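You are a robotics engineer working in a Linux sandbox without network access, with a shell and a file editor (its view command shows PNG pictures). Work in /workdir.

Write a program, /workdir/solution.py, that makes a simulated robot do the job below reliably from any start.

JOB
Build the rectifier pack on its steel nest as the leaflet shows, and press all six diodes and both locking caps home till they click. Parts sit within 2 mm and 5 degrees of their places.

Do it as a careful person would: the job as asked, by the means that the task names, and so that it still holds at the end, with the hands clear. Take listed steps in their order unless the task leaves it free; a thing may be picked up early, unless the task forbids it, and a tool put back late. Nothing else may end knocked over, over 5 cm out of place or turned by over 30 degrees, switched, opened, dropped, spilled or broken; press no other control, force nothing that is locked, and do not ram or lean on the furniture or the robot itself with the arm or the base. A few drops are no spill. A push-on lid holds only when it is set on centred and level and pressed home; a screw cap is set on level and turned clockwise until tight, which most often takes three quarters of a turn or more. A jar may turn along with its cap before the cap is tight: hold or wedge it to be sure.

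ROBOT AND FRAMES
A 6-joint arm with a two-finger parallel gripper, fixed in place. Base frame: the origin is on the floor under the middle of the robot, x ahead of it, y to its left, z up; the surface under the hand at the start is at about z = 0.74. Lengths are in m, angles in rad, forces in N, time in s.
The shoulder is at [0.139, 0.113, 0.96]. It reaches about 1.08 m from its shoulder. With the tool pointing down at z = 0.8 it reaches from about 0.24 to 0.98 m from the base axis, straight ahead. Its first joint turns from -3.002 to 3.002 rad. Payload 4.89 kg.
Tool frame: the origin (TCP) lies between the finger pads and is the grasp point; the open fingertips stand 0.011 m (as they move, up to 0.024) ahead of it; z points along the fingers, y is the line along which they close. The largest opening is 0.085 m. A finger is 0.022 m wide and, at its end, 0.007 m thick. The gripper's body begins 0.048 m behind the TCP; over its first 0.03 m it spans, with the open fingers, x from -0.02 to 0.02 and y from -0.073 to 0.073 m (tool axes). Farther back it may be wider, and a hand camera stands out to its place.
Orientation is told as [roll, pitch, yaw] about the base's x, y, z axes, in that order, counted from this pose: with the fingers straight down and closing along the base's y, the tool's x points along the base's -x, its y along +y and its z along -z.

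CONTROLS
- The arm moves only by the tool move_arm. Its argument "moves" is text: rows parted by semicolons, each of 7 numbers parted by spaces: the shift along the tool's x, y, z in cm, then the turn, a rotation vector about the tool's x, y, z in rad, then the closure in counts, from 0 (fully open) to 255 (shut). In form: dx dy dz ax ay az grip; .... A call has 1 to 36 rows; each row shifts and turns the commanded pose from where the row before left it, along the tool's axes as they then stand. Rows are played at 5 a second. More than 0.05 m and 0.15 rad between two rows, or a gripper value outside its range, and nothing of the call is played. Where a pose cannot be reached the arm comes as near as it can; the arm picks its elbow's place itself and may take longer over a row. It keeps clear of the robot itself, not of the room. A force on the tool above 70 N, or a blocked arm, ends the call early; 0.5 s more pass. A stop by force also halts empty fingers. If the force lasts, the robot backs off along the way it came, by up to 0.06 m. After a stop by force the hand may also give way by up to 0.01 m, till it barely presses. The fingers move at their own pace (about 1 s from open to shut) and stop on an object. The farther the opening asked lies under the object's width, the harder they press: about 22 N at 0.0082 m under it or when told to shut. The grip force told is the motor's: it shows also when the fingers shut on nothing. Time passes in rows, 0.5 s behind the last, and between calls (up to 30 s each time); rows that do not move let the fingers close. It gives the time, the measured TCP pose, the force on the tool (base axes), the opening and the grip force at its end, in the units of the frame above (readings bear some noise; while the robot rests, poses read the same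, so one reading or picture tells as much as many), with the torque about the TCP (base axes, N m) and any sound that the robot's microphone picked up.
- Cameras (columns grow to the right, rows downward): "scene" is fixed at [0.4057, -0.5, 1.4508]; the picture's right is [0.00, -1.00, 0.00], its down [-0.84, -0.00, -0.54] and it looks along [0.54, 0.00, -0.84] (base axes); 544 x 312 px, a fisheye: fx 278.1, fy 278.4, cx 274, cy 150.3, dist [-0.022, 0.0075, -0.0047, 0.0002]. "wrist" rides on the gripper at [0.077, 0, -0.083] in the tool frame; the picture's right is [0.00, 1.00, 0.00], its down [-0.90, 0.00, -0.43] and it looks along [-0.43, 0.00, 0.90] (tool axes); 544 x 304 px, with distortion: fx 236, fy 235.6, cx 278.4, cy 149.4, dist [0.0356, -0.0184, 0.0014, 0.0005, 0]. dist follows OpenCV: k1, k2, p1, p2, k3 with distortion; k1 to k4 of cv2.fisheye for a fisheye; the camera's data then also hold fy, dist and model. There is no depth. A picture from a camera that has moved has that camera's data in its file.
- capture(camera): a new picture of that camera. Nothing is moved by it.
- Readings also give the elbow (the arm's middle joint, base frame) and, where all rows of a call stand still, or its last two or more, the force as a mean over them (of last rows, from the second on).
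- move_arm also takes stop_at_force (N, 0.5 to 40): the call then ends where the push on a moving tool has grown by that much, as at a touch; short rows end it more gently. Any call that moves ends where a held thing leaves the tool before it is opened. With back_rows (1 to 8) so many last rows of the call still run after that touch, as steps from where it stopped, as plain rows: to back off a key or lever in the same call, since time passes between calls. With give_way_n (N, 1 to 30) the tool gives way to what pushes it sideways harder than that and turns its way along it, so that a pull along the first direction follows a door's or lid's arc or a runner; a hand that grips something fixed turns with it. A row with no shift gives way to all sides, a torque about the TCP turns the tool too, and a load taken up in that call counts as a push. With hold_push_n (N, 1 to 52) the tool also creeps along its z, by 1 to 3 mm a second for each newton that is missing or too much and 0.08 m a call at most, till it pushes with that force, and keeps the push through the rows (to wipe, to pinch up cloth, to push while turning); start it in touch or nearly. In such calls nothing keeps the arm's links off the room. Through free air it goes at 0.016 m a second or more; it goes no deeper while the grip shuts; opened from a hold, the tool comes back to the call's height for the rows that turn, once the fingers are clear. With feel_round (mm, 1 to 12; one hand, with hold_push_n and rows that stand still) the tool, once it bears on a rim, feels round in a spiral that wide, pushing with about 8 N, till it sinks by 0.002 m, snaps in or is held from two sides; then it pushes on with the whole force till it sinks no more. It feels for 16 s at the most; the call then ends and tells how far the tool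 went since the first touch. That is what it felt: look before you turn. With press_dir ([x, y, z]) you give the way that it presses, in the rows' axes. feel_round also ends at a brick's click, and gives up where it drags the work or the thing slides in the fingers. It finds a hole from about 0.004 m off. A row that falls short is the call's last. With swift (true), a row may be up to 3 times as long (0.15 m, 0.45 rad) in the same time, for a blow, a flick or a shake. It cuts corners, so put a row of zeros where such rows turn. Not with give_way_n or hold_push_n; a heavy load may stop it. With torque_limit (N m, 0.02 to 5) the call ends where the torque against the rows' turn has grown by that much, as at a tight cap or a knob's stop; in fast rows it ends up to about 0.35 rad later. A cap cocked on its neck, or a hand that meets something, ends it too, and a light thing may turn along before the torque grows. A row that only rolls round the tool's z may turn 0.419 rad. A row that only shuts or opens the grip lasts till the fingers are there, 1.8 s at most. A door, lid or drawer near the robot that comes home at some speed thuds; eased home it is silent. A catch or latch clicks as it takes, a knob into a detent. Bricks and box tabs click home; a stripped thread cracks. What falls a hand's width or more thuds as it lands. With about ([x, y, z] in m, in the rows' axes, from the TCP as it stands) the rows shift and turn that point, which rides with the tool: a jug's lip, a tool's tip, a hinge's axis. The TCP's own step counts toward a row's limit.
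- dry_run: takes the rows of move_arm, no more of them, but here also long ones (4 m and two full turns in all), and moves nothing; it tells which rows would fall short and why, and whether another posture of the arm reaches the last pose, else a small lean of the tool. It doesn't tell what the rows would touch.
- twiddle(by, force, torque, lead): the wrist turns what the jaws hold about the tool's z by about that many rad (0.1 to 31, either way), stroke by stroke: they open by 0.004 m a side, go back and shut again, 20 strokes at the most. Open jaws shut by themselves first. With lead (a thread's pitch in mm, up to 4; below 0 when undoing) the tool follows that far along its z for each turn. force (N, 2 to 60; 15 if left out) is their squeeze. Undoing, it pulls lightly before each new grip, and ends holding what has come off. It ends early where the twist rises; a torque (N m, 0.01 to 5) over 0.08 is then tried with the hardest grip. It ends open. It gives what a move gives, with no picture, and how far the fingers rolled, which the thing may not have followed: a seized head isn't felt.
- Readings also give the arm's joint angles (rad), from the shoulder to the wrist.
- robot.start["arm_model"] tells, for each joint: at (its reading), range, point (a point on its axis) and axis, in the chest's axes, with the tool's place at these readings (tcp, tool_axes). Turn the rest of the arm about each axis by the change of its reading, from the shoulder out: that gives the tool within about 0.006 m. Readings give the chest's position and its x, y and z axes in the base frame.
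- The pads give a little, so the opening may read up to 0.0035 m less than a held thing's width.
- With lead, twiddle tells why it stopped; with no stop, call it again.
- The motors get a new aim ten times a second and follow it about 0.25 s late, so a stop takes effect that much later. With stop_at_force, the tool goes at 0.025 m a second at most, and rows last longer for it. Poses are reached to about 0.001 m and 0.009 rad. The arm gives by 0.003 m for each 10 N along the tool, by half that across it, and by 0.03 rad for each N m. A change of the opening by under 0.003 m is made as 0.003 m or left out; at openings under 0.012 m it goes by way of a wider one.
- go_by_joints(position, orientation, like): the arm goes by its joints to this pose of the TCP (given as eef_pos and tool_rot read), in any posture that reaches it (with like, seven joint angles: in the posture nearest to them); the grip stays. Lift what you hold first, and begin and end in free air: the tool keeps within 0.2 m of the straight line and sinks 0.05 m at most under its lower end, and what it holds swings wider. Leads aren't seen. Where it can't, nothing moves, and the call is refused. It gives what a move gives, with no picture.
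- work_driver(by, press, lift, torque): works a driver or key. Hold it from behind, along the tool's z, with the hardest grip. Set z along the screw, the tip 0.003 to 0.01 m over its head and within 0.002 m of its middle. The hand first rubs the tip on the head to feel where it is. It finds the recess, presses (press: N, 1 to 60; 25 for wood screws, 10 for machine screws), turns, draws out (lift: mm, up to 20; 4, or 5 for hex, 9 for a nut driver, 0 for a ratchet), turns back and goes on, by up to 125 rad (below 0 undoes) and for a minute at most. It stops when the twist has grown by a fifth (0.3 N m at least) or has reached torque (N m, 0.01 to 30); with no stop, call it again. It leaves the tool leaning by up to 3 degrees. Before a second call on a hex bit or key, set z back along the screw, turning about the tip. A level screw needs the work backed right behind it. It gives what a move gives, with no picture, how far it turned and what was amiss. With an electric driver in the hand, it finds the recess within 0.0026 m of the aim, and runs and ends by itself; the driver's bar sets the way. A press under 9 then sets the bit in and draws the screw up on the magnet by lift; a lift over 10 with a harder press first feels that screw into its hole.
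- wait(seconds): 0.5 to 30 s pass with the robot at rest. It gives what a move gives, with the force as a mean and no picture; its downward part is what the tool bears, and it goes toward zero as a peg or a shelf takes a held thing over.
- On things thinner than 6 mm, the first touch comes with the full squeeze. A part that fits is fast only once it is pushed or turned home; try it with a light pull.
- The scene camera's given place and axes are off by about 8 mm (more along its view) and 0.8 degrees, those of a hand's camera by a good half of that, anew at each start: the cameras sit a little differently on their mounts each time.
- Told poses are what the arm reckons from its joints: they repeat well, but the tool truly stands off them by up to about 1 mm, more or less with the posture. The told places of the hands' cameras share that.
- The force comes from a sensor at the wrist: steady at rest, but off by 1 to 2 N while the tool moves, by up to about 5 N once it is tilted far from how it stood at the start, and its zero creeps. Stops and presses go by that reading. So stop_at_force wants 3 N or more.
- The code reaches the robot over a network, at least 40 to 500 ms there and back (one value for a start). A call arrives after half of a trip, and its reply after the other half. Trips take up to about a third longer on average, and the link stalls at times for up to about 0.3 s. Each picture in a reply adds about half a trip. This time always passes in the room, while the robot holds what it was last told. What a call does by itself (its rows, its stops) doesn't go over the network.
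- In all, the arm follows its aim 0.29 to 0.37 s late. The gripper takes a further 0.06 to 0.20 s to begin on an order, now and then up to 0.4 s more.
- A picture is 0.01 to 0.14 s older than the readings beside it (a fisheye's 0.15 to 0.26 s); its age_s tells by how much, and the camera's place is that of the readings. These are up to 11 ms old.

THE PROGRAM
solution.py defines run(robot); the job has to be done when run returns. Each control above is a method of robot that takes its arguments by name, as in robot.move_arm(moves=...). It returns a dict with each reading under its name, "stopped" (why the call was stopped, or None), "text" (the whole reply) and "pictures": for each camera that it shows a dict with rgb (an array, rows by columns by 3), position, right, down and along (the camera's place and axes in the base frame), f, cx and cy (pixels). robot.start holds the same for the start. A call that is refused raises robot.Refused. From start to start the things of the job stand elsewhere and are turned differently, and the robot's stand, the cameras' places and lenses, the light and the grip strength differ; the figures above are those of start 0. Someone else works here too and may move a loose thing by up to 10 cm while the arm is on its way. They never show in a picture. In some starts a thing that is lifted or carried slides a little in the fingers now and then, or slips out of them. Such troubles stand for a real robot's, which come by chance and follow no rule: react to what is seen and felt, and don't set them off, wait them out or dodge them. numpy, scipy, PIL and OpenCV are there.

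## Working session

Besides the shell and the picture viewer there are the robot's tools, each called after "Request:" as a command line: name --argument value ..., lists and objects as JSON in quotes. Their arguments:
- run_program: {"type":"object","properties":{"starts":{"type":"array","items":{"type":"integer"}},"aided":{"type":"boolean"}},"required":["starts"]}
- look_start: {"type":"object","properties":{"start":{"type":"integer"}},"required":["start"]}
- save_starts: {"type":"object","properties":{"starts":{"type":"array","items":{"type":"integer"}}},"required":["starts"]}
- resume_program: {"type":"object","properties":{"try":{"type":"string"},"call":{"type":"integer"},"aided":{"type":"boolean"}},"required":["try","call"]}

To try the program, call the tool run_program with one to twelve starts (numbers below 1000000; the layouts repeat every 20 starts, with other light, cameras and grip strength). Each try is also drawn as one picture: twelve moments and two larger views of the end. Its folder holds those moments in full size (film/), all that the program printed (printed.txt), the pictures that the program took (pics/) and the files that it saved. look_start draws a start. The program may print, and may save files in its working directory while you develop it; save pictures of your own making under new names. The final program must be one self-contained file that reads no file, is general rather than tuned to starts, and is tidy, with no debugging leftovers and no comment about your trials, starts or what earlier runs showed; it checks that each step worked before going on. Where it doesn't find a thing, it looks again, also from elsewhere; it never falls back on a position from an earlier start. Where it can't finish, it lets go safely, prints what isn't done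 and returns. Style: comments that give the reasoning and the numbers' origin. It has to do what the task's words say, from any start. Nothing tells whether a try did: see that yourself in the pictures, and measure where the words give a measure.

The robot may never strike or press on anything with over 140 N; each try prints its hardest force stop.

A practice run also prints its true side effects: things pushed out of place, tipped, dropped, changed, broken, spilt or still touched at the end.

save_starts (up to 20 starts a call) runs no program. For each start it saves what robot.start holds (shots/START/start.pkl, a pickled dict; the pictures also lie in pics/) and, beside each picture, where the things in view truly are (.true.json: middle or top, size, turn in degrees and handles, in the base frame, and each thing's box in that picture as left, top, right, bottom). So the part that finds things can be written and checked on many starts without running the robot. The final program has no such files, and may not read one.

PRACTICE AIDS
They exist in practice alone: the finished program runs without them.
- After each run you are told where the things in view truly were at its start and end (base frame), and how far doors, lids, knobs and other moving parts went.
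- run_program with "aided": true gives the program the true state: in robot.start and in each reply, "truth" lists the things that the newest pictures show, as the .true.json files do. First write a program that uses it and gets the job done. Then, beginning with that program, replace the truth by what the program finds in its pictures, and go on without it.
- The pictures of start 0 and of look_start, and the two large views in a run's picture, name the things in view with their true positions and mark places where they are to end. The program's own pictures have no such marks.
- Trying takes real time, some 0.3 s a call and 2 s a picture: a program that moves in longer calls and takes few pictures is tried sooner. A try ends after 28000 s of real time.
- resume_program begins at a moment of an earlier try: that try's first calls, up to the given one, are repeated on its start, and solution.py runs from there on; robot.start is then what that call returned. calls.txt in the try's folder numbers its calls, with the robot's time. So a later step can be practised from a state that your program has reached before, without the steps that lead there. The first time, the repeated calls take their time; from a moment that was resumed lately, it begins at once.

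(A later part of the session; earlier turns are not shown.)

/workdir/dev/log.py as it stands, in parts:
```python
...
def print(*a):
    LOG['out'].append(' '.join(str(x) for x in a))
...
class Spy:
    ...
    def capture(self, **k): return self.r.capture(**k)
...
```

```bash
cd /workdir; cat src/80_hand.py src/90_job.py; cat dev/log.py; cat lg.sh show.py tl.py
```

```text
# ---------------------------------------------------------------- fetching

NARROW = 5 * MM  # an opening that hides little of the picture, and straddles a diode's lead
Sighting = collections.namedtuple("Sighting", "score T eye")
# Where to look for a part, as x and y in the nest's frame and the distance; together they cover the bench.
SEARCH = ((0, 0, 0.3), (-0.1, -0.2, 0.3), (-0.1, 0.2, 0.3), (0.13, -0.22, 0.3), (0.13, 0.15, 0.3),
          (0.13, -0.04, 0.25), (-0.17, 0, 0.25), (0, -0.33, 0.25), (0, 0.35, 0.3))


class Hand:
    """Finds a loose part and ends with it between the fingers, the right way up."""

    def __init__(self, bench):
        self.bench, self.arm, self.camera = bench, bench.arm, bench.camera
        self.sightings = collections.defaultdict(list)
        self.grip = None
        self.balked = []  # poses that the fingers could not get down to
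        self.last_place = None  # where the part in work was last between the fingers

    def forget(self, shape, T):
        middle = middle_of(shape, T)
        self.sightings[shape] = [seen for seen in self.sightings[shape]
                                 if not shape.ring and apart(middle, middle_of(shape, seen.T)) > 15 * MM]

    def expect(self, shape, T):
        """Notes where the hand has left a part: the first place to look."""
        self.forget(shape, T)
        self.sightings[shape].append(Sighting(2.0, T, raised(T, 1.0)))

    def remember(self, picture, shape):
        found = [Sighting(score, T, picture.eye) for score, T in find(self.bench, picture, shape)]
        for seen in sorted(found, key=lambda seen: seen.score):
            self.forget(shape, seen.T)
            self.sightings[shape].append(seen)
        return found

    def seek(self, shape):
        """The surest sighting of such a part; with none, the mat is searched, and then all that stands on it."""
        bench = self.bench
        for thorough, (x, y, distance) in itertools.product((False, True), SEARCH):
            if self.sightings[shape]:
                break
            point = apply(bench.nest, [x, y, 0])
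            if thorough:
                self.retrieve(shape, point)
            else:
                self.arm.open_to(NARROW)
                self.remember(bench.look(bench.view(point, distance, bench.yaw, 15 * DEG)), shape)
        if not self.sightings[shape]:
            raise Trouble(f"no loose {shape.name} is to be seen")
        return max(self.sightings[shape], key=lambda seen: seen.score)

    def retrieve(self, shape, point):
        """Looks at a place from two sides; a part that has come to rest on something is brought down to the mat."""
        bench = self.bench
        self.arm.open_to(NARROW)
        target = np.r_[point[:2], bench.z + 20 * MM]
        pictures = [bench.look(bench.view(target, 0.19, bench.yaw + turn * DEG, 0)) for turn in (-45, 45)]
        first, second = (self.remember(picture, shape) for picture in pictures)
        on_mat = [a.T for a in first for b in second if apart(middle_of(shape, a.T), middle_of(shape, b.T)) < 3 * MM]
        T = find_stray(bench, pictures, shape, on_mat)
        if T is not None:
            for seen in first + second:
                if apart(middle_of(shape, seen.T), middle_of(shape, T)) < 40 * MM:
                    self.forget(shape, seen.T)
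            grip = self.best_grip(rough_grips(shape, T), bench.relief(pictures[1].eye, [(shape, T)]))[1]
            if grip is None:
                raise Trouble(f"the hand has no room at the {shape.name}")
            self.take(grip)
            self.lay_aside()

    def best_grip(self, grips, relief, seat=None):
        """The grip with most room for the fingers, where the part lies and where it goes; and that room."""
        bench, best = self.bench, (-np.inf, 0.0, None)
        now = lean_and_yaw(self.arm.aim[:3, :3])[1]
        for grip in grips:
            gaps = grip.width + np.array([11, 8, 5]) * MM
            rooms = [min(relief.room(apply(grip.tool, hand_points(gap))), (gap - grip.width) / 2) for gap in gaps]
            grip.opening, room = gaps[np.argmax(rooms)], min(max(rooms), 4 * MM)
            poses = [grip.tool, bench.above(grip.tool)] + ([grip.tool_for(seat)] if grip.use == PUT else [])
            if grip.use == PUT and grip.shape.ring:
                room = min(room, 2 * relief.room(apply(poses[-1], hand_points(grip.width + 5 * MM))))
            yaw, then = heading(-grip.tool[:3, 0]), heading(-poses[-1][:3, 0])
            turning = 0.3 * abs(wrap(yaw - now)) + 0.4 * abs(wrap(yaw - then)) + 0.2 * abs(wrap(yaw - bench.yaw))
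            room *= not any(is_near(grip.tool, T, 3 * MM, 10 * DEG) for T in self.balked)
            score = room / MM - 20 * (room < MM) - grip.cost - turning
            if score > best[0] and all(bench.clear(T, grip.opening) for T in poses):
                best = (score, room, grip)
        return best[1:]

    def choose_grip(self, shape, T, eye, seat):
        relief = self.bench.relief(eye, [(shape, T)])
        room, grip = self.best_grip(proper_grips(shape, T), relief, seat)
        if room < MM:
            more, rough = self.best_grip(rough_grips(shape, T), relief)
            grip = rough if grip is None or more >= MM else grip
        return grip

    def approach(self, shape, seat):
        """Goes above a part and looks, until the hand is right over the grip that the last look suggests."""
        arm, bench, fresh = self.arm, self.bench, False
        _, T, eye = self.seek(shape)
        for look in range(10):
            grip = self.choose_grip(shape, T, eye, seat)
            self.forget(shape, T)
            self.last_place = middle_of(shape, T)
            if grip is None and fresh:
                raise Trouble(f"the hand has no room at the {shape.name}")
            if grip is None:
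                bench.travel(bench.view(middle_of(shape, T), 0.2, bench.yaw, 0))
            else:
                # Grips of equal worth may take turns from look to look; any close look will do for them.
                if fresh and (look > 2 or is_near(bench.above(grip.tool), arm.aim, 12 * MM, 25 * DEG)):
                    return grip
                bench.travel(bench.above(grip.tool))
                arm.open_to(grip.opening)
            found = [seen for seen in self.remember(bench.look(), shape) if apart(seen.T[:3, 3], T[:3, 3]) < 25 * MM]
            fresh = bool(found)
            _, T, eye = max(found, key=lambda seen: seen.score) if found else self.seek(shape)
        raise Trouble(f"the {shape.name} doesn't stay in its place")

    def take(self, grip):
        """Goes down on a part, by feel since someone may have moved it, grips it and lifts it."""
        arm, bench, shape = self.arm, self.bench, grip.shape
        T, way = grip.tool @ grip.held, grip.tool[:3, 2] * 30 * MM
        self.last_place = middle_of(shape, T)
        arm.open_to(grip.opening)
        bench.travel(shifted(grip.tool, -way))
        arm.feel(way, 5, 2.5 * MM)
        rough = grip.use == SHIFT
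        if arm.pose[2, 3] - grip.tool[2, 3] > (4 if rough else 2) * MM:
            self.balked.append(grip.tool)
            raise Trouble(f"a finger came down on something beside the {shape.name}")
        arm.open_to(0)
        if not (8 * MM if rough else grip.width - 4 * MM) < arm.gap < grip.width + (4 if rough else 2.5) * MM:
            raise Trouble(f"the fingers missed the {shape.name}")
        grip.tool, grip.held, grip.width = arm.pose, inv(arm.pose) @ T, arm.gap
        self.grip = grip
        if not shape.ring and not rough:
            grip.held[1, 3] = 0  # the pads centre it
            if grip.use == PUT:  # while it stands its height is sure, so one picture gives its place in the hand
                self.inspect(self.camera.take(), [MM, 0.3 * MM, 0, 0, 0, 0])
        arm.move(bench.aloft(raised(arm.aim, 20 * MM)), step=0.02)

    @property
    def holds(self):
        return self.grip is not None and self.arm.gap > min(self.grip.width - 3 * MM, 8 * MM)

    def inspect(self, picture, spread):
        """Measures the held part's pose in the tool; returns how far it was off the last measure."""
        grip, axes = self.grip, picture.tool[:3, :3]
        shape, before = grip.shape, grip.held
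        if not self.holds:
            raise Trouble(f"the {shape.name} has left the fingers")
        T = picture.tool @ before
        if shape.ring:
            slides = lattice(np.arange(-4, 4.1) * MM, np.arange(-2, 2.1) * MM, [0], [0], [0], np.arange(-4, 4.1) * DEG)
            T = best_shift(shape, T, picture, slides @ np.kron(np.eye(2), axes).T)
        else:
            _, T = most_like(shape, T, picture, np.outer(np.arange(-6, 6.1, 0.25) * MM, axes[:, 0]))
        grip.held = inv(picture.tool) @ fit(shape, T, [picture], spread, (3, 2, 1.5), axes=axes)
        return offset(grip.held, before)

    def free_spot(self, attitudes):
        """The tool's pose, in one of these attitudes (the first is best), that sets the held part on bare mat."""
        bench, grip = self.bench, self.grip
        relief, here, choices = bench.relief(), self.arm.tips, []
        spots = apply(bench.nest, lattice(np.arange(-0.17, 0.12, 0.01), np.arange(-0.3, 0.25, 0.01), [0]))
        # Near the nest's front there is most room for the arm; and a part is best not carried over other things.
        path = here + (spots - here)[:, None, None] * spaced(0, 1, 12)[:, None, None]
        path[..., 2] = bench.z + MM
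        crossing = (relief.room(path) < 10 * MM).mean(1) * np.hypot(*(spots - here)[:, :2].T)
        cost = 0.1 * np.linalg.norm(spots - apply(bench.nest, [-0.1, 0, 0]), axis=1) + 0.15 * crossing
        for rank, axes in enumerate(attitudes):
            part = pose((0, 0, 0), axes) @ grip.held
            outline, hand = outline_of(grip.shape, part), hand_points(grip.width + 16 * MM) @ axes.T
            shift = -np.r_[middle_of(grip.shape, part)[:2], min(outline[:, 2].min(), hand[:, 2].min())]
            room = np.minimum(relief.room(spots[:, None] + hand + shift) * 2,
                              relief.room(spots[:, None] + (outline[::4] + shift) * [1, 1, 0]))
            score = np.minimum(room, 38 * MM) - cost - rank * 1.5 * MM
            choices += [(s, pose(spot + shift, axes)) for s, spot, r in zip(score, spots, room) if r > 8 * MM]
        for _, T in sorted(choices, key=lambda choice: -choice[0]):
            if bench.clear(T, grip.opening) and bench.clear(bench.aloft(T), grip.opening):
                return T
        raise Trouble(f"there is no room to set the {grip.shape.name} down")

    def let_go(self, play):
        """Opens by so much and lifts the hand."""
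        arm = self.arm
        self.grip, self.last_place = None, arm.tips
        arm.open_to(arm.gap + play)
        arm.move(self.bench.aloft(raised(arm.aim, 15 * MM)), step=0.015)

    def set_down(self, tool, doubt):
        """Lowers the held part by feel over the last stretch and lets go; returns its pose."""
        arm, grip = self.arm, self.grip
        self.bench.travel(raised(tool, doubt))
        arm.feel(-UP * (doubt + 0.5 * MM), 3, 0.8 * MM)
        T = arm.pose @ grip.held
        self.let_go((6 if grip.shape.ring else 14) * MM)
        return T

    def lay_aside(self):
        """Sets the held part down in the open: a plate level, another part as it was taken."""
        grip = self.grip
        axes = grip.held[:3, :3].T if grip.shape.ring else grip.tool[:3, :3]
        yaw = lean_and_yaw(self.arm.axes)[1] - lean_and_yaw(axes)[1]
        attitudes = [rot(UP * (yaw + turn * DEG)) @ axes for turn in (0, 45, -45, 90, -90)]
        self.expect(grip.shape, at_rest(grip.shape, self.set_down(self.free_spot(attitudes), 14 * MM), self.bench.z))

    def stand_up(self):
        """Tips the held part onto its base."""
        bench, grip = self.bench, self.grip
        # So far over, the arm can lean only to its left and keep its wrist off the bench.
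        swing = self.arm.swing(tips_at(apply(bench.nest, [-0.1, 0.25, 0]), FINGERS_DOWN, 0))
        attitudes = [hand_axes(swing + turn * DEG, TILT) for turn in (90, 75, 60)]
        bench.travel(raised(self.free_spot(attitudes), 30 * MM))
        picture = self.camera.take()
        self.inspect(picture, [MM, 0.3 * MM, 0.3 * MM, DEG, 2 * DEG, 0])
        bench.note(picture, [(grip.shape, picture.tool @ grip.held)])
        self.expect(grip.shape, at_rest(grip.shape, self.set_down(self.free_spot(attitudes), 8 * MM), bench.z))

    def fetch(self, shape, seat):
        for _ in range(6):
            self.take(self.approach(shape, seat))
            if self.grip.use == PUT:
                return
            if self.grip.use == TIP:
                self.stand_up()
            else:
                self.lay_aside()
        raise Trouble(f"the {shape.name} won't come to stand where it can be taken")

    def free(self):
        """Ends with the hand empty and aloft."""
        if self.holds:
            self.lay_aside()
        elif self.grip or self.arm.closure == 255 or self.arm.tips[2] < self.bench.z + TRAVEL - 5 * MM:
            self.let_go(7 * MM if self.arm.closure == 255 or self.arm.gap < 8 * MM else 0)


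# ---------------------------------------------------------------- building

POCKET_DEPTH = 3.5 * MM
PROUD = 1.3 * MM  # a diode or cap that has not clicked yet stands so much above its home
ATTEMPTS = 12  # for each part

# A part, the plate it goes on, its pose there, and how far above that pose it first meets pin, post or pocket.
Step = collections.namedtuple("Step", "shape base place entry")


def round_place(point):
    """The pose of a diode or cap, turned so that the fingers close along the radius, where the fins leave room."""
    angle = heading(point)
    return flat(point, angle - np.copysign(np.pi / 2, angle))


def diode_steps(shape, sink, radius):
    return [Step(shape, sink, round_place(polar(radius, angle, sink.ring[3] - POCKET_DEPTH)), POCKET_DEPTH)
            for angle in POCKET_ANGLES]


STEPS = [Step(LARGE, NEST, pose(UP * NEST_TOP), 12 * MM),
         *diode_steps(BLACK, LARGE, 52 * MM),
         Step(FRAME, LARGE, pose(UP * 6 * MM), 22 * MM),
         Step(SMALL, LARGE, pose(UP * 14 * MM), 14 * MM),
         *diode_steps(RED, SMALL, 29 * MM),
         *[Step(CAP, LARGE, round_place(post * MM + UP * 20 * MM), 8 * MM) for post in POSTS]]


class Job:
    def __init__(self, robot):
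        self.arm = Arm(robot)
        self.camera = Camera(self.arm)
        self.bench = Bench(self.arm, self.camera)
        self.hand = Hand(self.bench)
        self.to_do = list(STEPS)

    def pose_of(self, plate):
        return next(T for shape, T in self.bench.solids if shape is plate)

    def refit(self, plate, picture, held):
        """Measures a built plate anew, in the same picture as the held part, so that the camera's errors cancel."""
        solids = self.bench.solids
        index = [shape for shape, _ in solids].index(plate)
        spread = [0.5 * MM, 0.5 * MM, 0, 0, 0, 0.3 * DEG]
        return fit(*solids[index], [picture], spread, (3, 2, 1.5), solids[index + 1:] + [held])

    def put(self, step):
        """Lowers the held part onto its place and lets go."""
        arm, bench, hand, grip = self.arm, self.bench, self.hand, self.hand.grip
        shape, base, place, entry = step
        goal = grip.tool_for(self.pose_of(base) @ place)
        hover = entry + (10 if shape.ring else 20) * MM  # clear of anything that may already be there
        for _ in range(2):
            bench.travel(raised(goal, hover))
            picture = self.camera.take()
            spread = [2 * MM, MM, MM, DEG, DEG, 2 * DEG] if shape.ring else [MM, 0.3 * MM, 0, 0, 0, 0]
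            slid = hand.inspect(picture, spread)
            if not shape.ring and np.linalg.norm(slid[:3]) > 1.0 * MM:
                raise Trouble(f"the {shape.name} slid in the fingers")
            goal = grip.tool_for(self.refit(base, picture, (shape, picture.tool @ grip.held)) @ place)
            arm.move(raised(goal, hover - 3 * MM))
            arm.feel(-UP * (hover - 2.5 * MM), 8, brisk=hover - entry - 6 * MM)
            # A plate has to go all the way. With a diode or cap the fingers may meet the fins first,
            # but then its foot is at the pocket's mouth or over the post, and it drops the rest.
            left = arm.pose[2, 3] - goal[2, 3]
            self.note("left", left / MM, offset(arm.pose, goal) * 1000)
            if left < (1.5 if shape.ring else 4.6) * MM:
                return hand.let_go(6 * MM)
        raise Trouble(f"the {shape.name} won't go into its place")

    def note(self, *text):
        pass

    def look_at_pack(self):
        bench = self.bench
        self.arm.open_to(NARROW)
        return bench.look(bench.view(apply(bench.nest, [0.045, 0, 0.025]), 0.17, bench.yaw, 5 * DEG))

    def sits(self, step, picture):
        """The part's pose if the picture shows it in its place, else None."""
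        shape, solids = step.shape, self.bench.solids
        seat = self.pose_of(step.base) @ step.place
        if shape.ring:
            T = fit(shape, seat, [picture], [MM, MM, 0, 0, 0, 0.6 * DEG], (3, 2, 1.5))
            error = offset(T, seat)
            self.note("sits", picture.agreement(shape, T), error * 1000)
            near = np.linalg.norm(error[:3]) < 2 * MM and abs(error[5]) < 3 * DEG
            return T if near and picture.agreement(shape, T) > 0.45 else None
        near = lattice(*[np.arange(-1.5, 1.6, 0.5) * MM] * 2, [0])
        score = most_like(shape, raised(seat, PROUD), picture, near, solids)[0]
        self.note("sits", score)
        return seat if score > (0.8 if shape is CAP else 0.45) else None

    def press(self, shape, T):
        """Presses a diode or cap till it clicks, which takes about 18 N."""
        arm, bench = self.arm, self.bench
        tool = tips_at(apply(T, UP * length_of(shape)), hand_axes(bench.yaw), arm.gap)
        bench.travel(raised(tool, 12 * MM))
        touched = arm.feel(-UP * 14 * MM, 4)
        self.note("press", (arm.pose[2, 3] - tool[2, 3]) / MM)
        if not touched or arm.pose[2, 3] - tool[2, 3] > PROUD + (3.2 if shape is CAP else 1.6) * MM:
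            raise Trouble(f"the {shape.name} doesn't stand in its place")
        for force in (26, 40):
            arm.feel(-UP * (force * 0.6 + 3) * MM, force, 0.8 * MM)  # the arm gives by 0.5 mm a newton
            self.note("press", (arm.pose[2, 3] - tool[2, 3]) / MM)
            if arm.clicked:
                return self.hand.let_go(7 * MM)  # wider first: so narrow an opening may have shut on the lead
        raise Trouble(f"the {shape.name} didn't click")

    def finish(self, picture):
        """Presses home and ticks off a part of the kind in work that sits in its place; returns whether one did."""
        for step in self.to_do:
            T = self.sits(step, picture) if step.shape is self.to_do[0].shape else None
            if T is not None:
                if not step.shape.ring:
                    self.press(step.shape, T)
                self.bench.built.append((step.shape, inv(self.bench.nest) @ T))
                self.to_do = [other for other in self.to_do if other is not step]
                return True
        return False

    def add_next(self):
        """Adds one part to the pack. After any trouble it looks first where the part has got to."""
        hand, step = self.hand, self.to_do[0]
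        self.arm.clicked, hand.balked, astray = False, [], False
        for _ in range(ATTEMPTS):
            try:
                if astray:
                    hand.free()
                    place = hand.last_place
                    if place is not None:
                        if apart(place, self.bench.nest[:3, 3]) < 0.1 and self.finish(self.look_at_pack()):
                            return
                        hand.retrieve(step.shape, place)
                hand.fetch(step.shape, self.pose_of(step.base) @ step.place)
                self.put(step)
                if self.finish(self.look_at_pack()):
                    return
                raise Trouble(f"the {step.shape.name} doesn't sit in its place")
            except Trouble as trouble:
                print(f"Trying again: {trouble}")
                astray = True
        raise Trouble(f"the {step.shape.name} could not be fitted")

    def build(self):
        for picture in self.bench.survey()[:3]:
            for shape in (LARGE, FRAME, SMALL, BLACK, RED, CAP):
                self.hand.remember(picture, shape)
        while self.to_do:
            self.add_next()
        self.look_at_pack()


def run(robot):
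    Job(robot).build()


# ---- development logging
import pickle, traceback, time
np.set_printoptions(suppress=True, precision=2, linewidth=200)
LOG = dict(pics=[], marks=[], calls=0, out=[])
_print = print
def print(*a):
    LOG['out'].append(' '.join(str(x) for x in a))
def _who():
    return '/'.join(f.name for f in traceback.extract_stack()[:-2] if f.name not in ('run','_run','wrapped','<module>','build','add_next','take2','wrapped2','look','_run_module_as_main','_run_code','play','fetch','move'))[-60:]
_take = Camera.take
def take(self):
    p = _take(self); p.index = len(LOG['pics']); LOG['pics'].append((_who(), p.data, p.gap))
    LOG['cam'] = (self.correction, self.gains); LOG['calls'] += 1
    print(f"[{LOG['calls']}] pic {p.index} {_who()[-40:]}")
    return p
Camera.take = take
def _wrap(cls, name, show):
    f = getattr(cls, name) if cls else globals()[name]
    def wrapped(*a, **k):
        r = f(*a, **k); show(r, *a, **k); return r
    if cls: setattr(cls, name, wrapped)
    else: globals()[name] = wrapped
def _mark(p, shape, T):
    if hasattr(p, 'index'): LOG['marks'].append((p.index, shape.name, T))
def _rel(T):
    L = inv(LOG['job'].bench.nest) @ T
    return f"{np.round(L[:3,3]/MM,1)} yaw {heading(L[:3,0])/DEG:.1f} z {np.round(L[:3,2],2)}"
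def _find(r, bench, p, shape):
    for s, T in r: _mark(p, shape, T); print(f"   found {shape.name} {s:.2f} {_rel(T)}")
_wrap(None, 'find', _find)
class Spy:
    def __init__(self, robot): self.r = robot; self.start = robot.start; self.Refused = robot.Refused
    def capture(self, **k): return self.r.capture(**k)
    def __getattr__(self, n):
        def call(**k):
            r = getattr(self.r, n)(**k); LOG['calls'] += 1
            job = LOG['job']; b = job.bench
            extra = {x: k[x] for x in k if x != 'moves'}
            t = str(r['text']); snd = [l for l in t.replace('. ', '\n').split('\n') if 'sound' in l.lower() or 'hear' in l.lower() or 'click' in l.lower() or 'thud' in l.lower()]
            where = ''
            if b.nest is not None and 'eef_pos' in r:
                job.arm.reading = r; where = np.round(apply(inv(b.nest), job.arm.tips) / MM, 1)
            print(f"[{LOG['calls']}] {n[:4]} {_who()[-36:]} {extra or ''} tips {where} gap {r.get('finger_gap',0)/MM:.1f} F {np.round(r.get('wrist_force',0),1)} {(r['stopped'] or '').replace('the force on the tool changed by as much as was asked; the commanded pose now lies on the row'+chr(39)+'s line, as far along as the tool got','TOUCH')[:200]} {snd or ''}")
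            return r
        return call
_init = Job.__init__
def init(self, robot):
    LOG['job'] = self; _init(self, robot)
Job.__init__ = init
def _inspected(d, self, p, *a):
    grip = self.grip; T = p.tool @ grip.held; _mark(p, grip.shape, T)
    print(f"   held {grip.shape.name} moved {np.round(d[:3]/MM,2)} {np.round(d[3:]/DEG,1)} agree {p.agreement(grip.shape,T):.2f} like {p.likeness(grip.shape,T)[0] if grip.shape.skin else 0:.2f}")
_wrap(Hand, 'inspect', _inspected)
def _refit(T, self, plate, picture, held):
    _mark(picture, plate, T)
    print(f"   refit {plate.name} {_rel(T)} agree {picture.agreement(plate,T):.2f}")
_wrap(Job, 'refit', _refit)
def _sits(T, self, step, picture):
    if T is not None: _mark(picture, step.shape, T)
_wrap(Job, 'sits', _sits)
Job.note = lambda self, *t: print('   ', *[np.round(x, 2) if not isinstance(x, str) else x for x in t])
_take2 = Hand.take
def take2(self, g):
    print(f"   take {g.shape.name} {g.use} {_rel(g.tool)} open {g.opening/MM:.1f} cost {g.cost:.2f}"); return _take2(self, g)
Hand.take = take2
def _free(r, pictures, shape, *a):
    print(f"   free {shape.name} {r[0]:.2f} {_rel(r[1])}")
    for p in pictures: _mark(p, shape, r[1])
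_wrap(None, 'free_pose', _free)
_run = run
def run(robot):
    t0 = time.time()
    try: _run(Spy(robot))
    except Exception: _print(traceback.format_exc()[-700:])
    finally:
        job = LOG.pop('job'); b = job.bench
        LOG['bench'] = (b.nest, [(s.name, T) for s, T in b.built], b.sides, b.boards)
        open('log.txt', 'w').write('\n'.join(LOG['out'])); pickle.dump(LOG, open('log.pkl', 'wb'))
        _print('real s', round(time.time() - t0), 'cpu', round(time.process_time()), 'pics', len(LOG['pics']), 'left', len(job.to_do), [l[14:].replace('; the commanded pose is now the measured one','').replace('stopped in ','') for l in LOG['out'] if l.startswith('Trying')])
#!/bin/bash
# lg.sh run [before after pattern]
f=runs/$1/log.txt
sed -e 's/; the commanded pose is now the measured one//' -e "s/{'stop_at_force': \([0-9]*\)}/<\1>/" -e 's/ z \[ 0.  0. -1.\]//' -e 's/\] move /] /' -e 's/  */ /g' $f | grep -v -e "^ grip" -e "\(travel\|open_to\|let_go\) tips [^a-z]*gap [0-9.]* F [^a-z]*$" | grep -B${2:-3} -A${3:-6} "${4:-Trying}" | cut -c1-170
from tl import *
# show.py run idx,idx cols scale [halfw halfh]
L,b,P=runlog(sys.argv[1]); ims=[]
idx=[]
for part in sys.argv[2].split(','):
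    a=part.split('-'); idx+=list(range(int(a[0]),min(int(a[-1])+1,len(L['pics']))))
cols=int(sys.argv[3]); sc=float(sys.argv[4])
for i in idx:
    p=P(i); crop=None
    if len(sys.argv)>5:
        u,v=p.project(apply(p.tool,UP*0.024)); w,h=int(sys.argv[5]),int(sys.argv[6]); v-=int(sys.argv[7]) if len(sys.argv)>7 else 10; crop=(u-w,v-h,u+w,v+h)
    im=overlay(p,[(SH[n],T) for k,n,T in L['marks'] if k==i],sc,crop,0.8).copy()
    cv2.putText(im,f"{i} {L['pics'][i][0][-22:]}",(3,14),0,0.5,(255,255,255),1); ims.append(im)
recm.grid(ims,cols,'v/a.png')
from core import *
import pickle,recm,sys,time,glob
np.set_printoptions(suppress=True,precision=2,linewidth=200)
def load(run,verbose=False):
    rec=pickle.load(open(f'{run}/rec.pkl','rb')); cam=Camera(None)
    for t,d,g in rec:
        if g>0.08:
            cam.learn(Picture(cam,d,g))
            if verbose: print('   ',offset(cam.correction,np.eye(4))*1000)
    return cam,[(t,Picture(cam,d,g)) for t,d,g in rec]
def overlay(p,items,sc=2,crop=None,gamma=1.0,others=()):
    im=cv2.resize(np.clip(255*(p.data['rgb']/255.)**gamma,0,255).astype(np.uint8),None,fx=sc,fy=sc,interpolation=cv2.INTER_CUBIC)
    for k,(sh,T) in enumerate(items):
        _,px,_=p.edge_points(sh,T,[o for o in list(items)+list(others) if o[1] is not T])
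        for u,v in (px+0.5)*sc-0.5: cv2.circle(im,(int(round(u)),int(round(v))),0 if sc<5 else 1,[(255,255,0),(0,255,255),(255,0,255)][k%3],-1)
    if crop is not None:
        x0,y0,x1,y1=[int(c*sc) for c in crop]; im=im[max(y0,0):y1,max(x0,0):x1]
    return im
def around(p,pt,r):
    u,v=p.project(pt); return (u-r,v-r,u+r,v+r)
import json
def truth(start):
    out=[]
    for c in ('wrist','scene'):
        for t in json.load(open(f'shots/{start}/pics/000_{c}.true.json'))['things']:
            if not any(t['name']==o['name'] and t['centre']==o['centre'] for o in out): out.append(t)
    return out
def surveys():
    for run,cam,rec in pickle.load(open('survey.pkl','rb')):
        yield run,int(run.split('start')[1]),cam,[(t,Picture(cam,d,g)) for t,d,g in rec]
def bench_of(cam,ps):
    b=Bench(None,cam); p=[p for t,p in ps if t=='over'][0]
    plan=PlanView(flat(UP*(BENCH_Z+NEST_TOP/2)),(-1.2,1.2),(-1.2,1.2),5*MM)
    g,seen=plan.draw(p,p.mat); votes=(plan.draw(p,p.colours['metal'])[0]-g)*seen
    score,T=search_outline(plan,votes,NEST,np.arange(0,180,5)*DEG)
    centre,yaw=apply(T,NEST.boxes[0,:3]*[1,1,0]),heading(T[:3,0]); yaw+=np.pi*(polar(1,yaw)@centre<0)
    N=flat([*centre[:2],BENCH_Z],yaw)@pose(-NEST.boxes[0,:3]*[1,1,0])
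    b.nest=fit(NEST,N,[p for t,p in ps if t=='cal'],[0.01,0.01,0.002,0,0,0.05],(12,6,3,2))
    b.map_room([p for t,p in ps if t in('over','scan')]); b.score=score
    return b
SH={s.name:s for s in (NEST,LARGE,FRAME,SMALL,BLACK,RED,CAP)}
def runlog(run):
    L=pickle.load(open(f'runs/{run}/log.pkl','rb')); cam=Camera(None); cam.correction,cam.gains=L['cam']
    b=Bench(None,cam); b.nest,built,b.sides,b.boards=L['bench']; b.built=[(SH[n],T) for n,T in built]
    return L,b,lambda i: Picture(cam,*L['pics'][i][1:])
```

```bash
cd /workdir; ls runs | tail -20; tail -n 50 runs/014_start4/log.txt | cut -c1-200; tail -n 40 solution.py
```

```text
009_start15
009_start16
009_start3
009_start7
009_start9
010_start8
011_start8
012_start0
012_start1
012_start8
013_start2
013_start3
013_start8
014_start2
014_start3
014_start4
014_start5
014_start6
014_start7
015_start4
[306] move put  tips [ -5.1 -35.8  67. ] gap 13.6 F [-0.8 -0.1  0.2]  
[307] move put/feel {'stop_at_force': 8} tips [ -4.6 -35.5  43.5] gap 13.6 F [-2.4  0.4  7.7]  
    left 1.58 [ 0.44  0.15  1.58  1.7  -2.26 -2.03]
[308] move put/let_go/open_to  tips [ -4.7 -35.6  43.8] gap 19.6 F [-0.7  0.3  0.2]  
[309] move put/let_go  tips [ -4.9 -35.6  61.6] gap 19.6 F [-0.6  0.2 -0.1]  
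[310] move look_at_pack/open_to  tips [ -4.9 -35.6  61.5] gap 5.3 F [-0.7  0.3  0.4]  
[311] move look_at_pack/travel  tips [52.3  0.1 70.6] gap 5.3 F [-1.   0.1  0.1]  
[312] pic 58 look_at_pack
    sits 1.05
[313] move finish/press/travel  tips [ -4.1 -35.6  58.2] gap 5.3 F [-0.1  0.   0. ]  
[314] move finish/press/feel {'stop_at_force': 4} tips [ -3.8 -35.4  49.3] gap 5.3 F [-0.3  0.2  1.2] stopped in row 12: TOUCH ['heard: snap']
    press 2.76
[315] move finish/press/feel {'stop_at_force': 26} tips [ -3.6 -35.6  49.2] gap 4.4 F [-0.5  0.4  3.4] stopped in row 16: TOUCH 
    press 2.66
[316] move finish/press/let_go/open_to  tips [ -4.8 -35.5  48.3] gap 10.8 F [-0.7 -0.5  0.6]  
[317] move finish/press/let_go  tips [ -4.9 -35.7  63.5] gap 10.8 F [-0.7  0.2  0. ]  
[318] move approach/travel  tips [ -52.5 -277.1   61.3] gap 10.8 F [-0.5  0.3  0. ]  
[319] move approach/open_to  tips [ -52.6 -277.    61.7] gap 24.8 F [-0.5  0.3  0.3]  
[320] pic 59 approach
   found locking cap 1.15 [ -52.2 -276.8    0. ] yaw 0.0 z [0. 0. 1.]
   take locking cap put [ -52.2 -276.8   30.3] yaw -180.0 z [ 0.  0. -1.] open 25.0 cost 0.00
[321] move take/travel  tips [ -51.7 -277.    35.6] gap 24.8 F [-0.3  0.4  0.2]  
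[322] move take/feel {'stop_at_force': 5} tips [ -51.7 -276.8    5.6] gap 24.8 F [-0.7  0.1  0.7]  
[323] move take/open_to  tips [ -51.7 -276.8    5.2] gap 14.0 F [-0.7 -0.1  0.5]  
[324] pic 60 take
   held locking cap moved [-0.04 -0.02  0.  ] [-0.  0.  0.] agree 0.64 like 0.93
[325] move take  tips [ -51.7 -276.8   61.9] gap 14.0 F [-0.4  0.2  0. ]  
[326] move put/travel  tips [-4.1 36.1 68.1] gap 14.0 F [-0.4  0.3  0.3]  
[327] pic 61 put
   held locking cap moved [-0.11 -0.11  0.  ] [-0.  0.  0.] agree 0.53 like 0.83
   refit large heat sink [ 0.1 -0.3 16. ] yaw -0.2 z [0. 0. 1.] agree 0.42
[328] move put  tips [-4.8 34.8 64.7] gap 14.0 F [-0.5 -0.2  0.6]  
[329] move put/feel {'stop_at_force': 8} tips [-4.2 35.3 43.5] gap 14.0 F [-0.5  0.7  1.2] stopped in row 17: TOUCH 
    left 2.3 [ 0.26 -0.19  2.3  -1.84 -1.27  3.12]
[330] move put/let_go/open_to  tips [-4.2 35.3 43.7] gap 20.0 F [-0.4  0.3  0.5]  
[331] move put/let_go  tips [-4.8 35.5 62.1] gap 20.0 F [-0.8 -0.1  0.5]  
[332] move look_at_pack/open_to  tips [-4.7 35.5 62. ] gap 5.5 F [-0.9 -0.3  0.2]  
[333] move look_at_pack/travel  tips [52.4  0.1 70.7] gap 5.5 F [-0.9  0.4  0.4]  
[334] pic 62 look_at_pack
    sits 1.01
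[335] move finish/press/travel  tips [-4.5 36.5 58.4] gap 5.5 F [-0.5  0.1  0.7]  
[336] move finish/press/feel {'stop_at_force': 4} tips [-4.3 36.3 49.5] gap 5.5 F [-0.7  0.3  1.3] stopped in row 14: TOUCH 
    press 2.95
[337] move finish/press/feel {'stop_at_force': 26} tips [-3.7 35.7 47.9] gap 0.0 F [-1.2  0.   3.7] stopped in row 18: TOUCH ['heard: snap']
    press 1.25
[338] move finish/press/let_go/open_to  tips [-3.8 35.7 48.1] gap 6.0 F [-0.8 -0.3  1.1]  
[339] move finish/press/let_go  tips [-4.9 36.1 61.7] gap 6.0 F [-0.4  0.4 -0.2]  
[340] move look_at_pack/open_to  tips [-4.8 36.1 61.6] gap 6.0 F [-0.5  0.1 -0.1]  
[341] move look_at_pack/travel  tips [52.7 -0.1 70. ] gap 6.0 F [-0.9  0.5  0.4]  
[342] pic 63 look_at_pack
import numpy as np
def run(robot):
    def show(tag, r):
        print(tag, np.round(np.array(r['eef_pos'])*1000,1), np.round(r['wrist_force'],1), round(r['finger_gap']*1000,1), [l for l in r['text'].split('\n') if 'heard' in l], (r['stopped'] or '')[:20])
    show('start', robot.start)
    g=240
    for f in (4, 8, 14, 20, 26, 33, 40):
        r=robot.move_arm(moves=';'.join([f'0 0 0.05 0 0 0 {g}']*36), stop_at_force=f); show(f, r)
        r=robot.move_arm(moves=';'.join([f'0 0 -0.1 0 0 0 {g}']*2+[f'0 0 0 0 0 0 {g}'])); show('  up', r)
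    r=robot.move_arm(moves=f'0 0 -2 0 0 0 200;0 0 0 0 0 0 200'); robot.capture(camera='wrist')
```

```bash
cd /workdir; ls runs/014_start4 runs/015_start4; cat runs/015_start4/printed.txt; sed -n '308,320p' runs/014_start4/calls.txt | cut -c1-200; grep -h -A3 "press/travel" runs/014_start*/log.txt | grep -v "^--" | grep -e snap -e "press " | cut -c1-150 | awk 'NR<=60'
```

```text
runs/014_start4:
calls.txt
film
film.png
log.pkl
log.txt
pics
printed.txt
solution.py

runs/015_start4:
calls.txt
film
film.png
pics
printed.txt
solution.py
start [623.4  -5.3 813.7] [-0.3  0.2  1.2] 5.3 ['heard: snap'] stopped in row 12: t
4 [623.3  -5.3 813.7] [-0.2  0.   0.6] 5.3 [] stopped in row 5: th
  up [623.2  -5.2 815.8] [-0.3 -0.2  0.1] 5.3 [] 
8 [623.6  -5.2 813.8] [-0.2  0.   0.7] 5.3 [] stopped in row 11: t
  up [623.3  -5.5 815.7] [-0.3 -0.1  0.1] 5.3 [] 
14 [623.4  -5.2 813.8] [-0.7 -0.3  2. ] 3.9 [] stopped in row 17: t
  up [623.3  -5.5 814.6] [-0.6  0.3  0.2] 5.3 [] 
20 [623.4  -5.5 813.6] [-0.7 -0.1  2.4] 4.4 [] stopped in row 23: t
  up [622.2  -5.1 814.5] [-0.6 -0.1  0.2] 5.3 [] 
26 [622.7  -5.5 813.6] [-0.9 -0.1  3.4] 4.8 [] stopped in row 27: t
  up [622.8  -5.6 814.5] [-0.2 -0.1  0.3] 5.3 [] 
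33 [623.6  -6.  813.5] [0.3 0.3 5. ] 4.4 [] stopped in row 31: t
  up [622.8  -5.6 814.5] [-0.4  0.1  0.4] 5.3 [] 
40 [623.2  -5.9 813.6] [-1.2  0.5  5.6] 3.9 [] stopped in row 36: t
  up [623.2  -6.2 814.6] [-0.7  0.   0.2] 5.3 [] 
308 600.9 s move_arm
309 602.1 s move_arm
310 603.4 s move_arm
311 605.0 s move_arm
312 605.1 s capture
313 607.0 s move_arm
314 610.0 s move_arm
315 613.8 s move_arm
316 615.1 s move_arm
317 616.1 s move_arm
318 619.1 s move_arm
319 620.6 s move_arm
320 620.7 s capture
    press 1.55
[65] move finish/press/feel {'stop_at_force': 26} tips [51.9  0.2 31.6] gap 2.0 F [-0.3 -0.1  3.4] stopped in row 18: TOUCH ['heard: snap']
    press 1.35
[100] move finish/press/feel {'stop_at_force': 26} tips [ 29.8 -42.7  31.2] gap 2.0 F [-0.6 -0.2  4.5] stopped in row 19: TOUCH ['heard: snap']
    press 1.3
[137] move finish/press/feel {'stop_at_force': 26} tips [30.7 42.5 31.5] gap 2.5 F [0.2 0.5 4. ] stopped in row 18: TOUCH ['heard: snap']
    press 1.4
[63] move finish/press/feel {'stop_at_force': 26} tips [52.1  0.  31.3] gap 4.1 F [-1.  -0.6  3.9] stopped in row 20: TOUCH ['heard: snap']
    press 1.18
[109] move finish/press/feel {'stop_at_force': 26} tips [ 30.7 -42.8  31.1] gap 4.1 F [-0.8  0.   3.1] stopped in row 19: TOUCH ['heard: snap']
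    press 1.16
[160] move finish/press/feel {'stop_at_force': 26} tips [29.9 42.1 31.1] gap 4.4 F [ 0.3 -1.2  2.8] stopped in row 20: TOUCH ['heard: snap']
    press 1.49
[239] move finish/press/feel {'stop_at_force': 26} tips [29.8 -0.1 45.4] gap 4.1 F [-0.7  0.4  4.5] stopped in row 20: TOUCH ['heard: snap']
    press 1.24
[275] move finish/press/feel {'stop_at_force': 26} tips [ 17.2 -24.   45.3] gap 4.1 F [-0.1 -0.9  3.1] stopped in row 18: TOUCH ['heard: snap']
    press 1.38
[310] move finish/press/feel {'stop_at_force': 26} tips [17.5 23.3 45.1] gap 4.1 F [-0.2 -0.3  2.8] stopped in row 20: TOUCH ['heard: snap']
    press 2.77
[334] move finish/press/feel {'stop_at_force': 26} tips [ -4.1 -36.1  48.1] gap 4.4 F [-0.7 -0.7  4.3] stopped in row 19: TOUCH ['heard: snap']
    press 2.83
[367] move finish/press/feel {'stop_at_force': 26} tips [-4.9 35.4 48.1] gap 5.2 F [-1.7 -0.3  3.8] stopped in row 19: TOUCH ['heard: snap']
    press 1.23
[77] move finish/press/feel {'stop_at_force': 26} tips [52.8  0.1 31.3] gap 1.2 F [-1.2  0.2  4.1] stopped in row 17: TOUCH ['heard: snap']
    press 1.12
[112] move finish/press/feel {'stop_at_force': 26} tips [ 30.2 -42.7  31.5] gap 1.6 F [-0.7 -0.1  2.3] stopped in row 17: TOUCH ['heard: snap']
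    press 1.22
[147] move finish/press/feel {'stop_at_force': 26} tips [29.7 42.6 31.3] gap 1.6 F [-0.5  0.4  2.6] stopped in row 17: TOUCH ['heard: snap']
    press 1.18
[217] move finish/press/feel {'stop_at_force': 26} tips [29.2  0.  45.4] gap 1.6 F [-0.6  0.1  3.6] stopped in row 17: TOUCH ['heard: snap']
    press 1.26
[255] move finish/press/feel {'stop_at_force': 26} tips [ 17.2 -24.   45.5] gap 1.6 F [-0.8 -0.1  3.6] stopped in row 17: TOUCH ['heard: snap']
    press 1.16
[293] move finish/press/feel {'stop_at_force': 26} tips [16.6 24.  45.6] gap 1.6 F [-1.3  0.3  3.8] stopped in row 17: TOUCH ['heard: snap']
[314] move finish/press/feel {'stop_at_force': 4} tips [ -3.8 -35.4  49.3] gap 5.3 F [-0.3  0.2  1.2] stopped in row 12: TOUCH ['heard: snap']
    press 2.76
    press 2.95
[337] move finish/press/feel {'stop_at_force': 26} tips [-3.7 35.7 47.9] gap 0.0 F [-1.2  0.   3.7] stopped in row 18: TOUCH ['heard: snap']
    press 1.21
[70] move finish/press/feel {'stop_at_force': 26} tips [52.2  0.2 31.3] gap 4.0 F [-0.6  0.6  3.4] stopped in row 18: TOUCH ['heard: snap']
    press 1.18
[106] move finish/press/feel {'stop_at_force': 26} tips [ 30.2 -41.8  31.3] gap 4.3 F [-0.9  0.7  3.9] stopped in row 17: TOUCH ['heard: snap']
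    press 1.28
[141] move finish/press/feel {'stop_at_force': 26} tips [29.6 43.  31.3] gap 4.3 F [-1.4  0.6  3.8] stopped in row 18: TOUCH ['heard: snap']
    press 1.3
[210] move finish/press/feel {'stop_at_force': 26} tips [30.1  0.3 45.3] gap 3.6 F [-0.4 -0.3  3. ] stopped in row 19: TOUCH ['heard: snap']
    press 1.18
[245] move finish/press/feel {'stop_at_force': 26} tips [ 17.9 -24.5  45.5] gap 5.0 F [ 0.2 -0.5  4.1] stopped in row 19: TOUCH ['heard: snap']
    press 1.13
[280] move finish/press/feel {'stop_at_force': 26} tips [17.4 23.8 45.3] gap 4.3 F [-0.7 -0.8  3.3] stopped in row 18: TOUCH ['heard: snap']
    press 2.94
[302] move finish/press/feel {'stop_at_force': 26} tips [ -4.7 -35.6  48.2] gap 3.6 F [-1.1 -0.1  4.3] stopped in row 17: TOUCH ['heard: snap']
    press 2.96
[326] move finish/press/feel {'stop_at_force': 26} tips [-4.7 36.2 48.3] gap 5.6 F [-0.5 -0.3  2.4] stopped in row 19: TOUCH ['heard: snap']
    press 1.65
[77] move finish/press/feel {'stop_at_force': 26} tips [53.3  0.3 31.5] gap 2.0 F [ 0.3 -0.3  3. ] stopped in row 20: TOUCH ['heard: snap']
    press 1.41
[112] move finish/press/feel {'stop_at_force': 26} tips [ 30.7 -42.6  31.5] gap 2.8 F [ 0.6 -0.5  3. ] stopped in row 19: TOUCH ['heard: snap']
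    press 1.41
[147] move finish/press/feel {'stop_at_force': 26} tips [30.6 42.8 31.6] gap 2.8 F [-0.4 -0.1  3.5] stopped in row 19: TOUCH ['heard: snap']
```

```bash
cd /workdir; sed -n '/^\[29[5-9]\]/,/^\[307\]/p' runs/014_start4/log.txt | cut -c1-170; cat > solution.py <<'EOF'
import numpy as np
def run(robot):
    def show(tag, r):
        print(tag, np.round(np.array(r['eef_pos'])*1000,1), np.round(r['wrist_force'],1), np.round(r['moment'],2), round(r['finger_gap']*1000,1), [l for l in r['text'].split('\n') if 'heard' in l], (r['stopped'] or '')[:20])
    show('start', robot.start)
    g=240
    r=robot.move_arm(moves=f'0 0 0.35 0 0 0 {g};0 0 0.35 0 0 0 {g};0 0 0 0 0 0 {g}'); show('down', r)
    for i in range(16):
        r=robot.move_arm(moves=f'0 0 0.1 0 0 0 {g};0 0 0 0 0 0 {g};0 0 0 0 0 0 {g}'); show(i, r)
    r=robot.move_arm(moves=f'0 0 -1.4 0 0 0 {g};0 0 0 0 0 0 {g}'); show('up', r)
    r=robot.move_arm(moves=f'0 0 -2 0 0 0 200;0 0 0 0 0 0 200'); robot.capture(camera='wrist')
EOF
```

```text
[295] move finish/press/let_go  tips [16.2 24.  61.4] gap 8.0 F [-0.6  0.2  0. ]  
[296] move approach/travel  tips [ -30.7 -203.7   61.8] gap 8.0 F [-0.6  0.3  0. ]  
[297] move approach/open_to  tips [ -30.7 -203.6   62.2] gap 24.8 F [-0.6  0.3 -0.1]  
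[298] pic 55 approach
   found locking cap 1.12 [ -52.7 -277.3    0. ] yaw 0.0 z [0. 0. 1.]
   found locking cap 1.15 [ -30.7 -203.1    0. ] yaw 0.0 z [0. 0. 1.]
   take locking cap put [ -30.7 -203.1   30.3] yaw 165.0 z [ 0.  0. -1.] open 25.0 cost 0.00
[299] move take/travel  tips [ -30.7 -203.5   35.8] gap 24.8 F [-0.7  0.3  0.2]  
[300] move take/feel {'stop_at_force': 5} tips [ -30.7 -203.7    5.9] gap 24.8 F [-0.7  0.4  0.1]  
[301] move take/open_to  tips [ -30.6 -203.5    5.9] gap 13.6 F [-0.7  0.1  0.2]  
[302] pic 56 take
   held locking cap moved [-0.59 -0.01  0.  ] [ 0. -0. -0.] agree 0.71 like 0.88
[303] move take  tips [ -30.8 -203.2   62.1] gap 13.6 F [-0.9  0.3 -0.1]  
[304] move put/travel  tips [ -5.2 -35.6  69.7] gap 13.6 F [-0.8  0.   0.1]  
[305] pic 57 put
   held locking cap moved [0.02 0.   0.  ] [-0.  0. -0.] agree 0.72 like 0.86
   refit large heat sink [ 0.2 -0.2 16. ] yaw 0.0 z [0. 0. 1.] agree 0.46
[306] move put  tips [ -5.1 -35.8  67. ] gap 13.6 F [-0.8 -0.1  0.2]  
[307] move put/feel {'stop_at_force': 8} tips [ -4.6 -35.5  43.5] gap 13.6 F [-2.4  0.4  7.7]  
```

Request:
resume_program --try "014_start4" --call 313

```text
start 4: the program ran to its end; ended at 631 s after 20 calls; force stops 0; side effects: none; picture: runs/016_start4/film.png
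truly, at the start (base frame, m): large heat sink middle [0.549, 0.23, 0.754], turned 92.0 degrees; lead frame middle [0.674, 0.173, 0.744], turned -130.0 degrees; small heat sink middle [0.735, -0.124, 0.747], turned -89.0 degrees; black diode middle [0.724, 0.081, 0.746], turned -91.0 degrees; black diode middle [0.556, 0.039, 0.746], turned -117.0 degrees; black diode middle [0.489, 0.021, 0.746], turned 92.0 degrees; red diode middle [0.758, 0.097, 0.746], turned -97.0 degrees; locking cap middle [0.596, -0.173, 0.746], turned -97.0 degrees; locking cap middle [0.575, -0.247, 0.746], turned -37.0 degrees
truly, at the end (base frame, m): large heat sink middle [0.647, 0.03, 0.77], turned -90.0 degrees; lead frame middle [0.644, 0.032, 0.766], turned -90.0 degrees; small heat sink middle [0.642, 0.03, 0.777], turned -90.0 degrees; black diode middle [0.657, -0.013, 0.768], turned 88.0 degrees; black diode middle [0.657, 0.073, 0.768], turned 73.0 degrees; red diode middle [0.645, 0.054, 0.782], turned 70.0 degrees; red diode middle [0.657, 0.03, 0.782], turned 108.0 degrees; red diode middle [0.645, 0.007, 0.782], turned 107.0 degrees; locking cap middle [0.622, -0.006, 0.782], turned -88.0 degrees; rectifier leaflet middle [0.977, 0.0, 0.873], turned -100.0 degrees; bearing carton middle [0.652, 0.355, 0.748], turned -85.0 degrees; regulator carton middle [0.537, 0.355, 0.75], turned -4.0 degrees
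truly, parts that move: brown mailer right inner wall turns from 90 (shut) to 0 (open) degrees: 0 at the start, 0 to 0 on the way, 0 at the end; brown mailer right wall top turns from 90 (shut) to 0 (open) degrees: 0 at the start, 0 to 0 on the way, 0 at the end; brown mailer right back ear turns from 90 (shut) to 0 (open) degrees: 0 at the start, 0 to 0 on the way, 0 at the end; brown mailer right outer wall turns from 90 (shut) to 0 (open) degrees: -0 at the start, -0 to -0 on the way, -0 at the end; brown mailer right front ear turns from 90 (shut) to 0 (open) degrees: -0 at the start, -0 to -0 on the way, -0 at the end
start [623.1  -5.4 822.7] [-0.1  0.   0. ] [-0.01 -0.05  0.01] 5.3 [] 
down [623.   -5.2 815.4] [-0.6  0.2  0.4] [-0.02 -0.13  0.02] 5.3 [] 
0 [622.9  -5.2 814.5] [-0.5  0.3  0.4] [-0.04 -0.1   0.03] 5.3 [] 
1 [622.9  -5.2 813.6] [-0.5  0.   1.1] [ 0.   -0.11  0.03] 5.3 [] 
2 [623.   -5.2 813.5] [-0.3  0.1  2.9] [-0.02 -0.08  0.03] 4.4 [] 
3 [623.1  -5.2 813.3] [-0.7  0.1  5.1] [ 0.01 -0.09  0.03] 4.4 [] 
4 [623.3  -5.2 813.2] [-1.4  0.5  7.9] [-0.02 -0.1   0.03] 4.4 [] 
5 [623.1  -5.5 813.1] [-0.5  0.1  9.8] [ 0.02 -0.11  0.03] 4.4 [] 
6 [623.1  -5.1 812.2] [-3.   1.  10.6] [ 0.02 -0.06  0.03] 4.4 ['heard: snap'] 
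7 [623.1  -5.1 812.2] [-3.5  0.8 12.8] [ 0.02 -0.05  0.03] 4.4 [] 
8 [623.1  -5.2 812.1] [-3.7  1.8 15.3] [0.06 0.02 0.04] 4.4 [] 
9 [623.1  -5.2 812.1] [-4.4  0.8 17.4] [0.03 0.04 0.03] 4.4 [] 
10 [623.1  -5.2 812.1] [-5.4  1.  20.2] [ 0.03 -0.01  0.02] 4.4 [] 
11 [623.1  -5.2 812. ] [-5.9  0.9 22.3] [0.07 0.05 0.03] 4.4 [] 
12 [623.1  -5.2 812. ] [-6.6  1.4 24.7] [0.02 0.04 0.03] 4.4 [] 
13 [623.1  -5.2 812. ] [-7.3  1.4 27.3] [0.06 0.05 0.03] 4.4 [] 
14 [623.1  -5.2 812. ] [-7.2  1.5 27.1] [0.03 0.04 0.03] 4.4 [] 
15 [623.2  -5.2 812. ] [-7.6  1.7 29.7] [0.03 0.1  0.02] 4.4 [] 
up [623.1  -5.1 812.9] [-0.6 -0.1  0.7] [ 0.02 -0.11  0.03] 5.3 []
```

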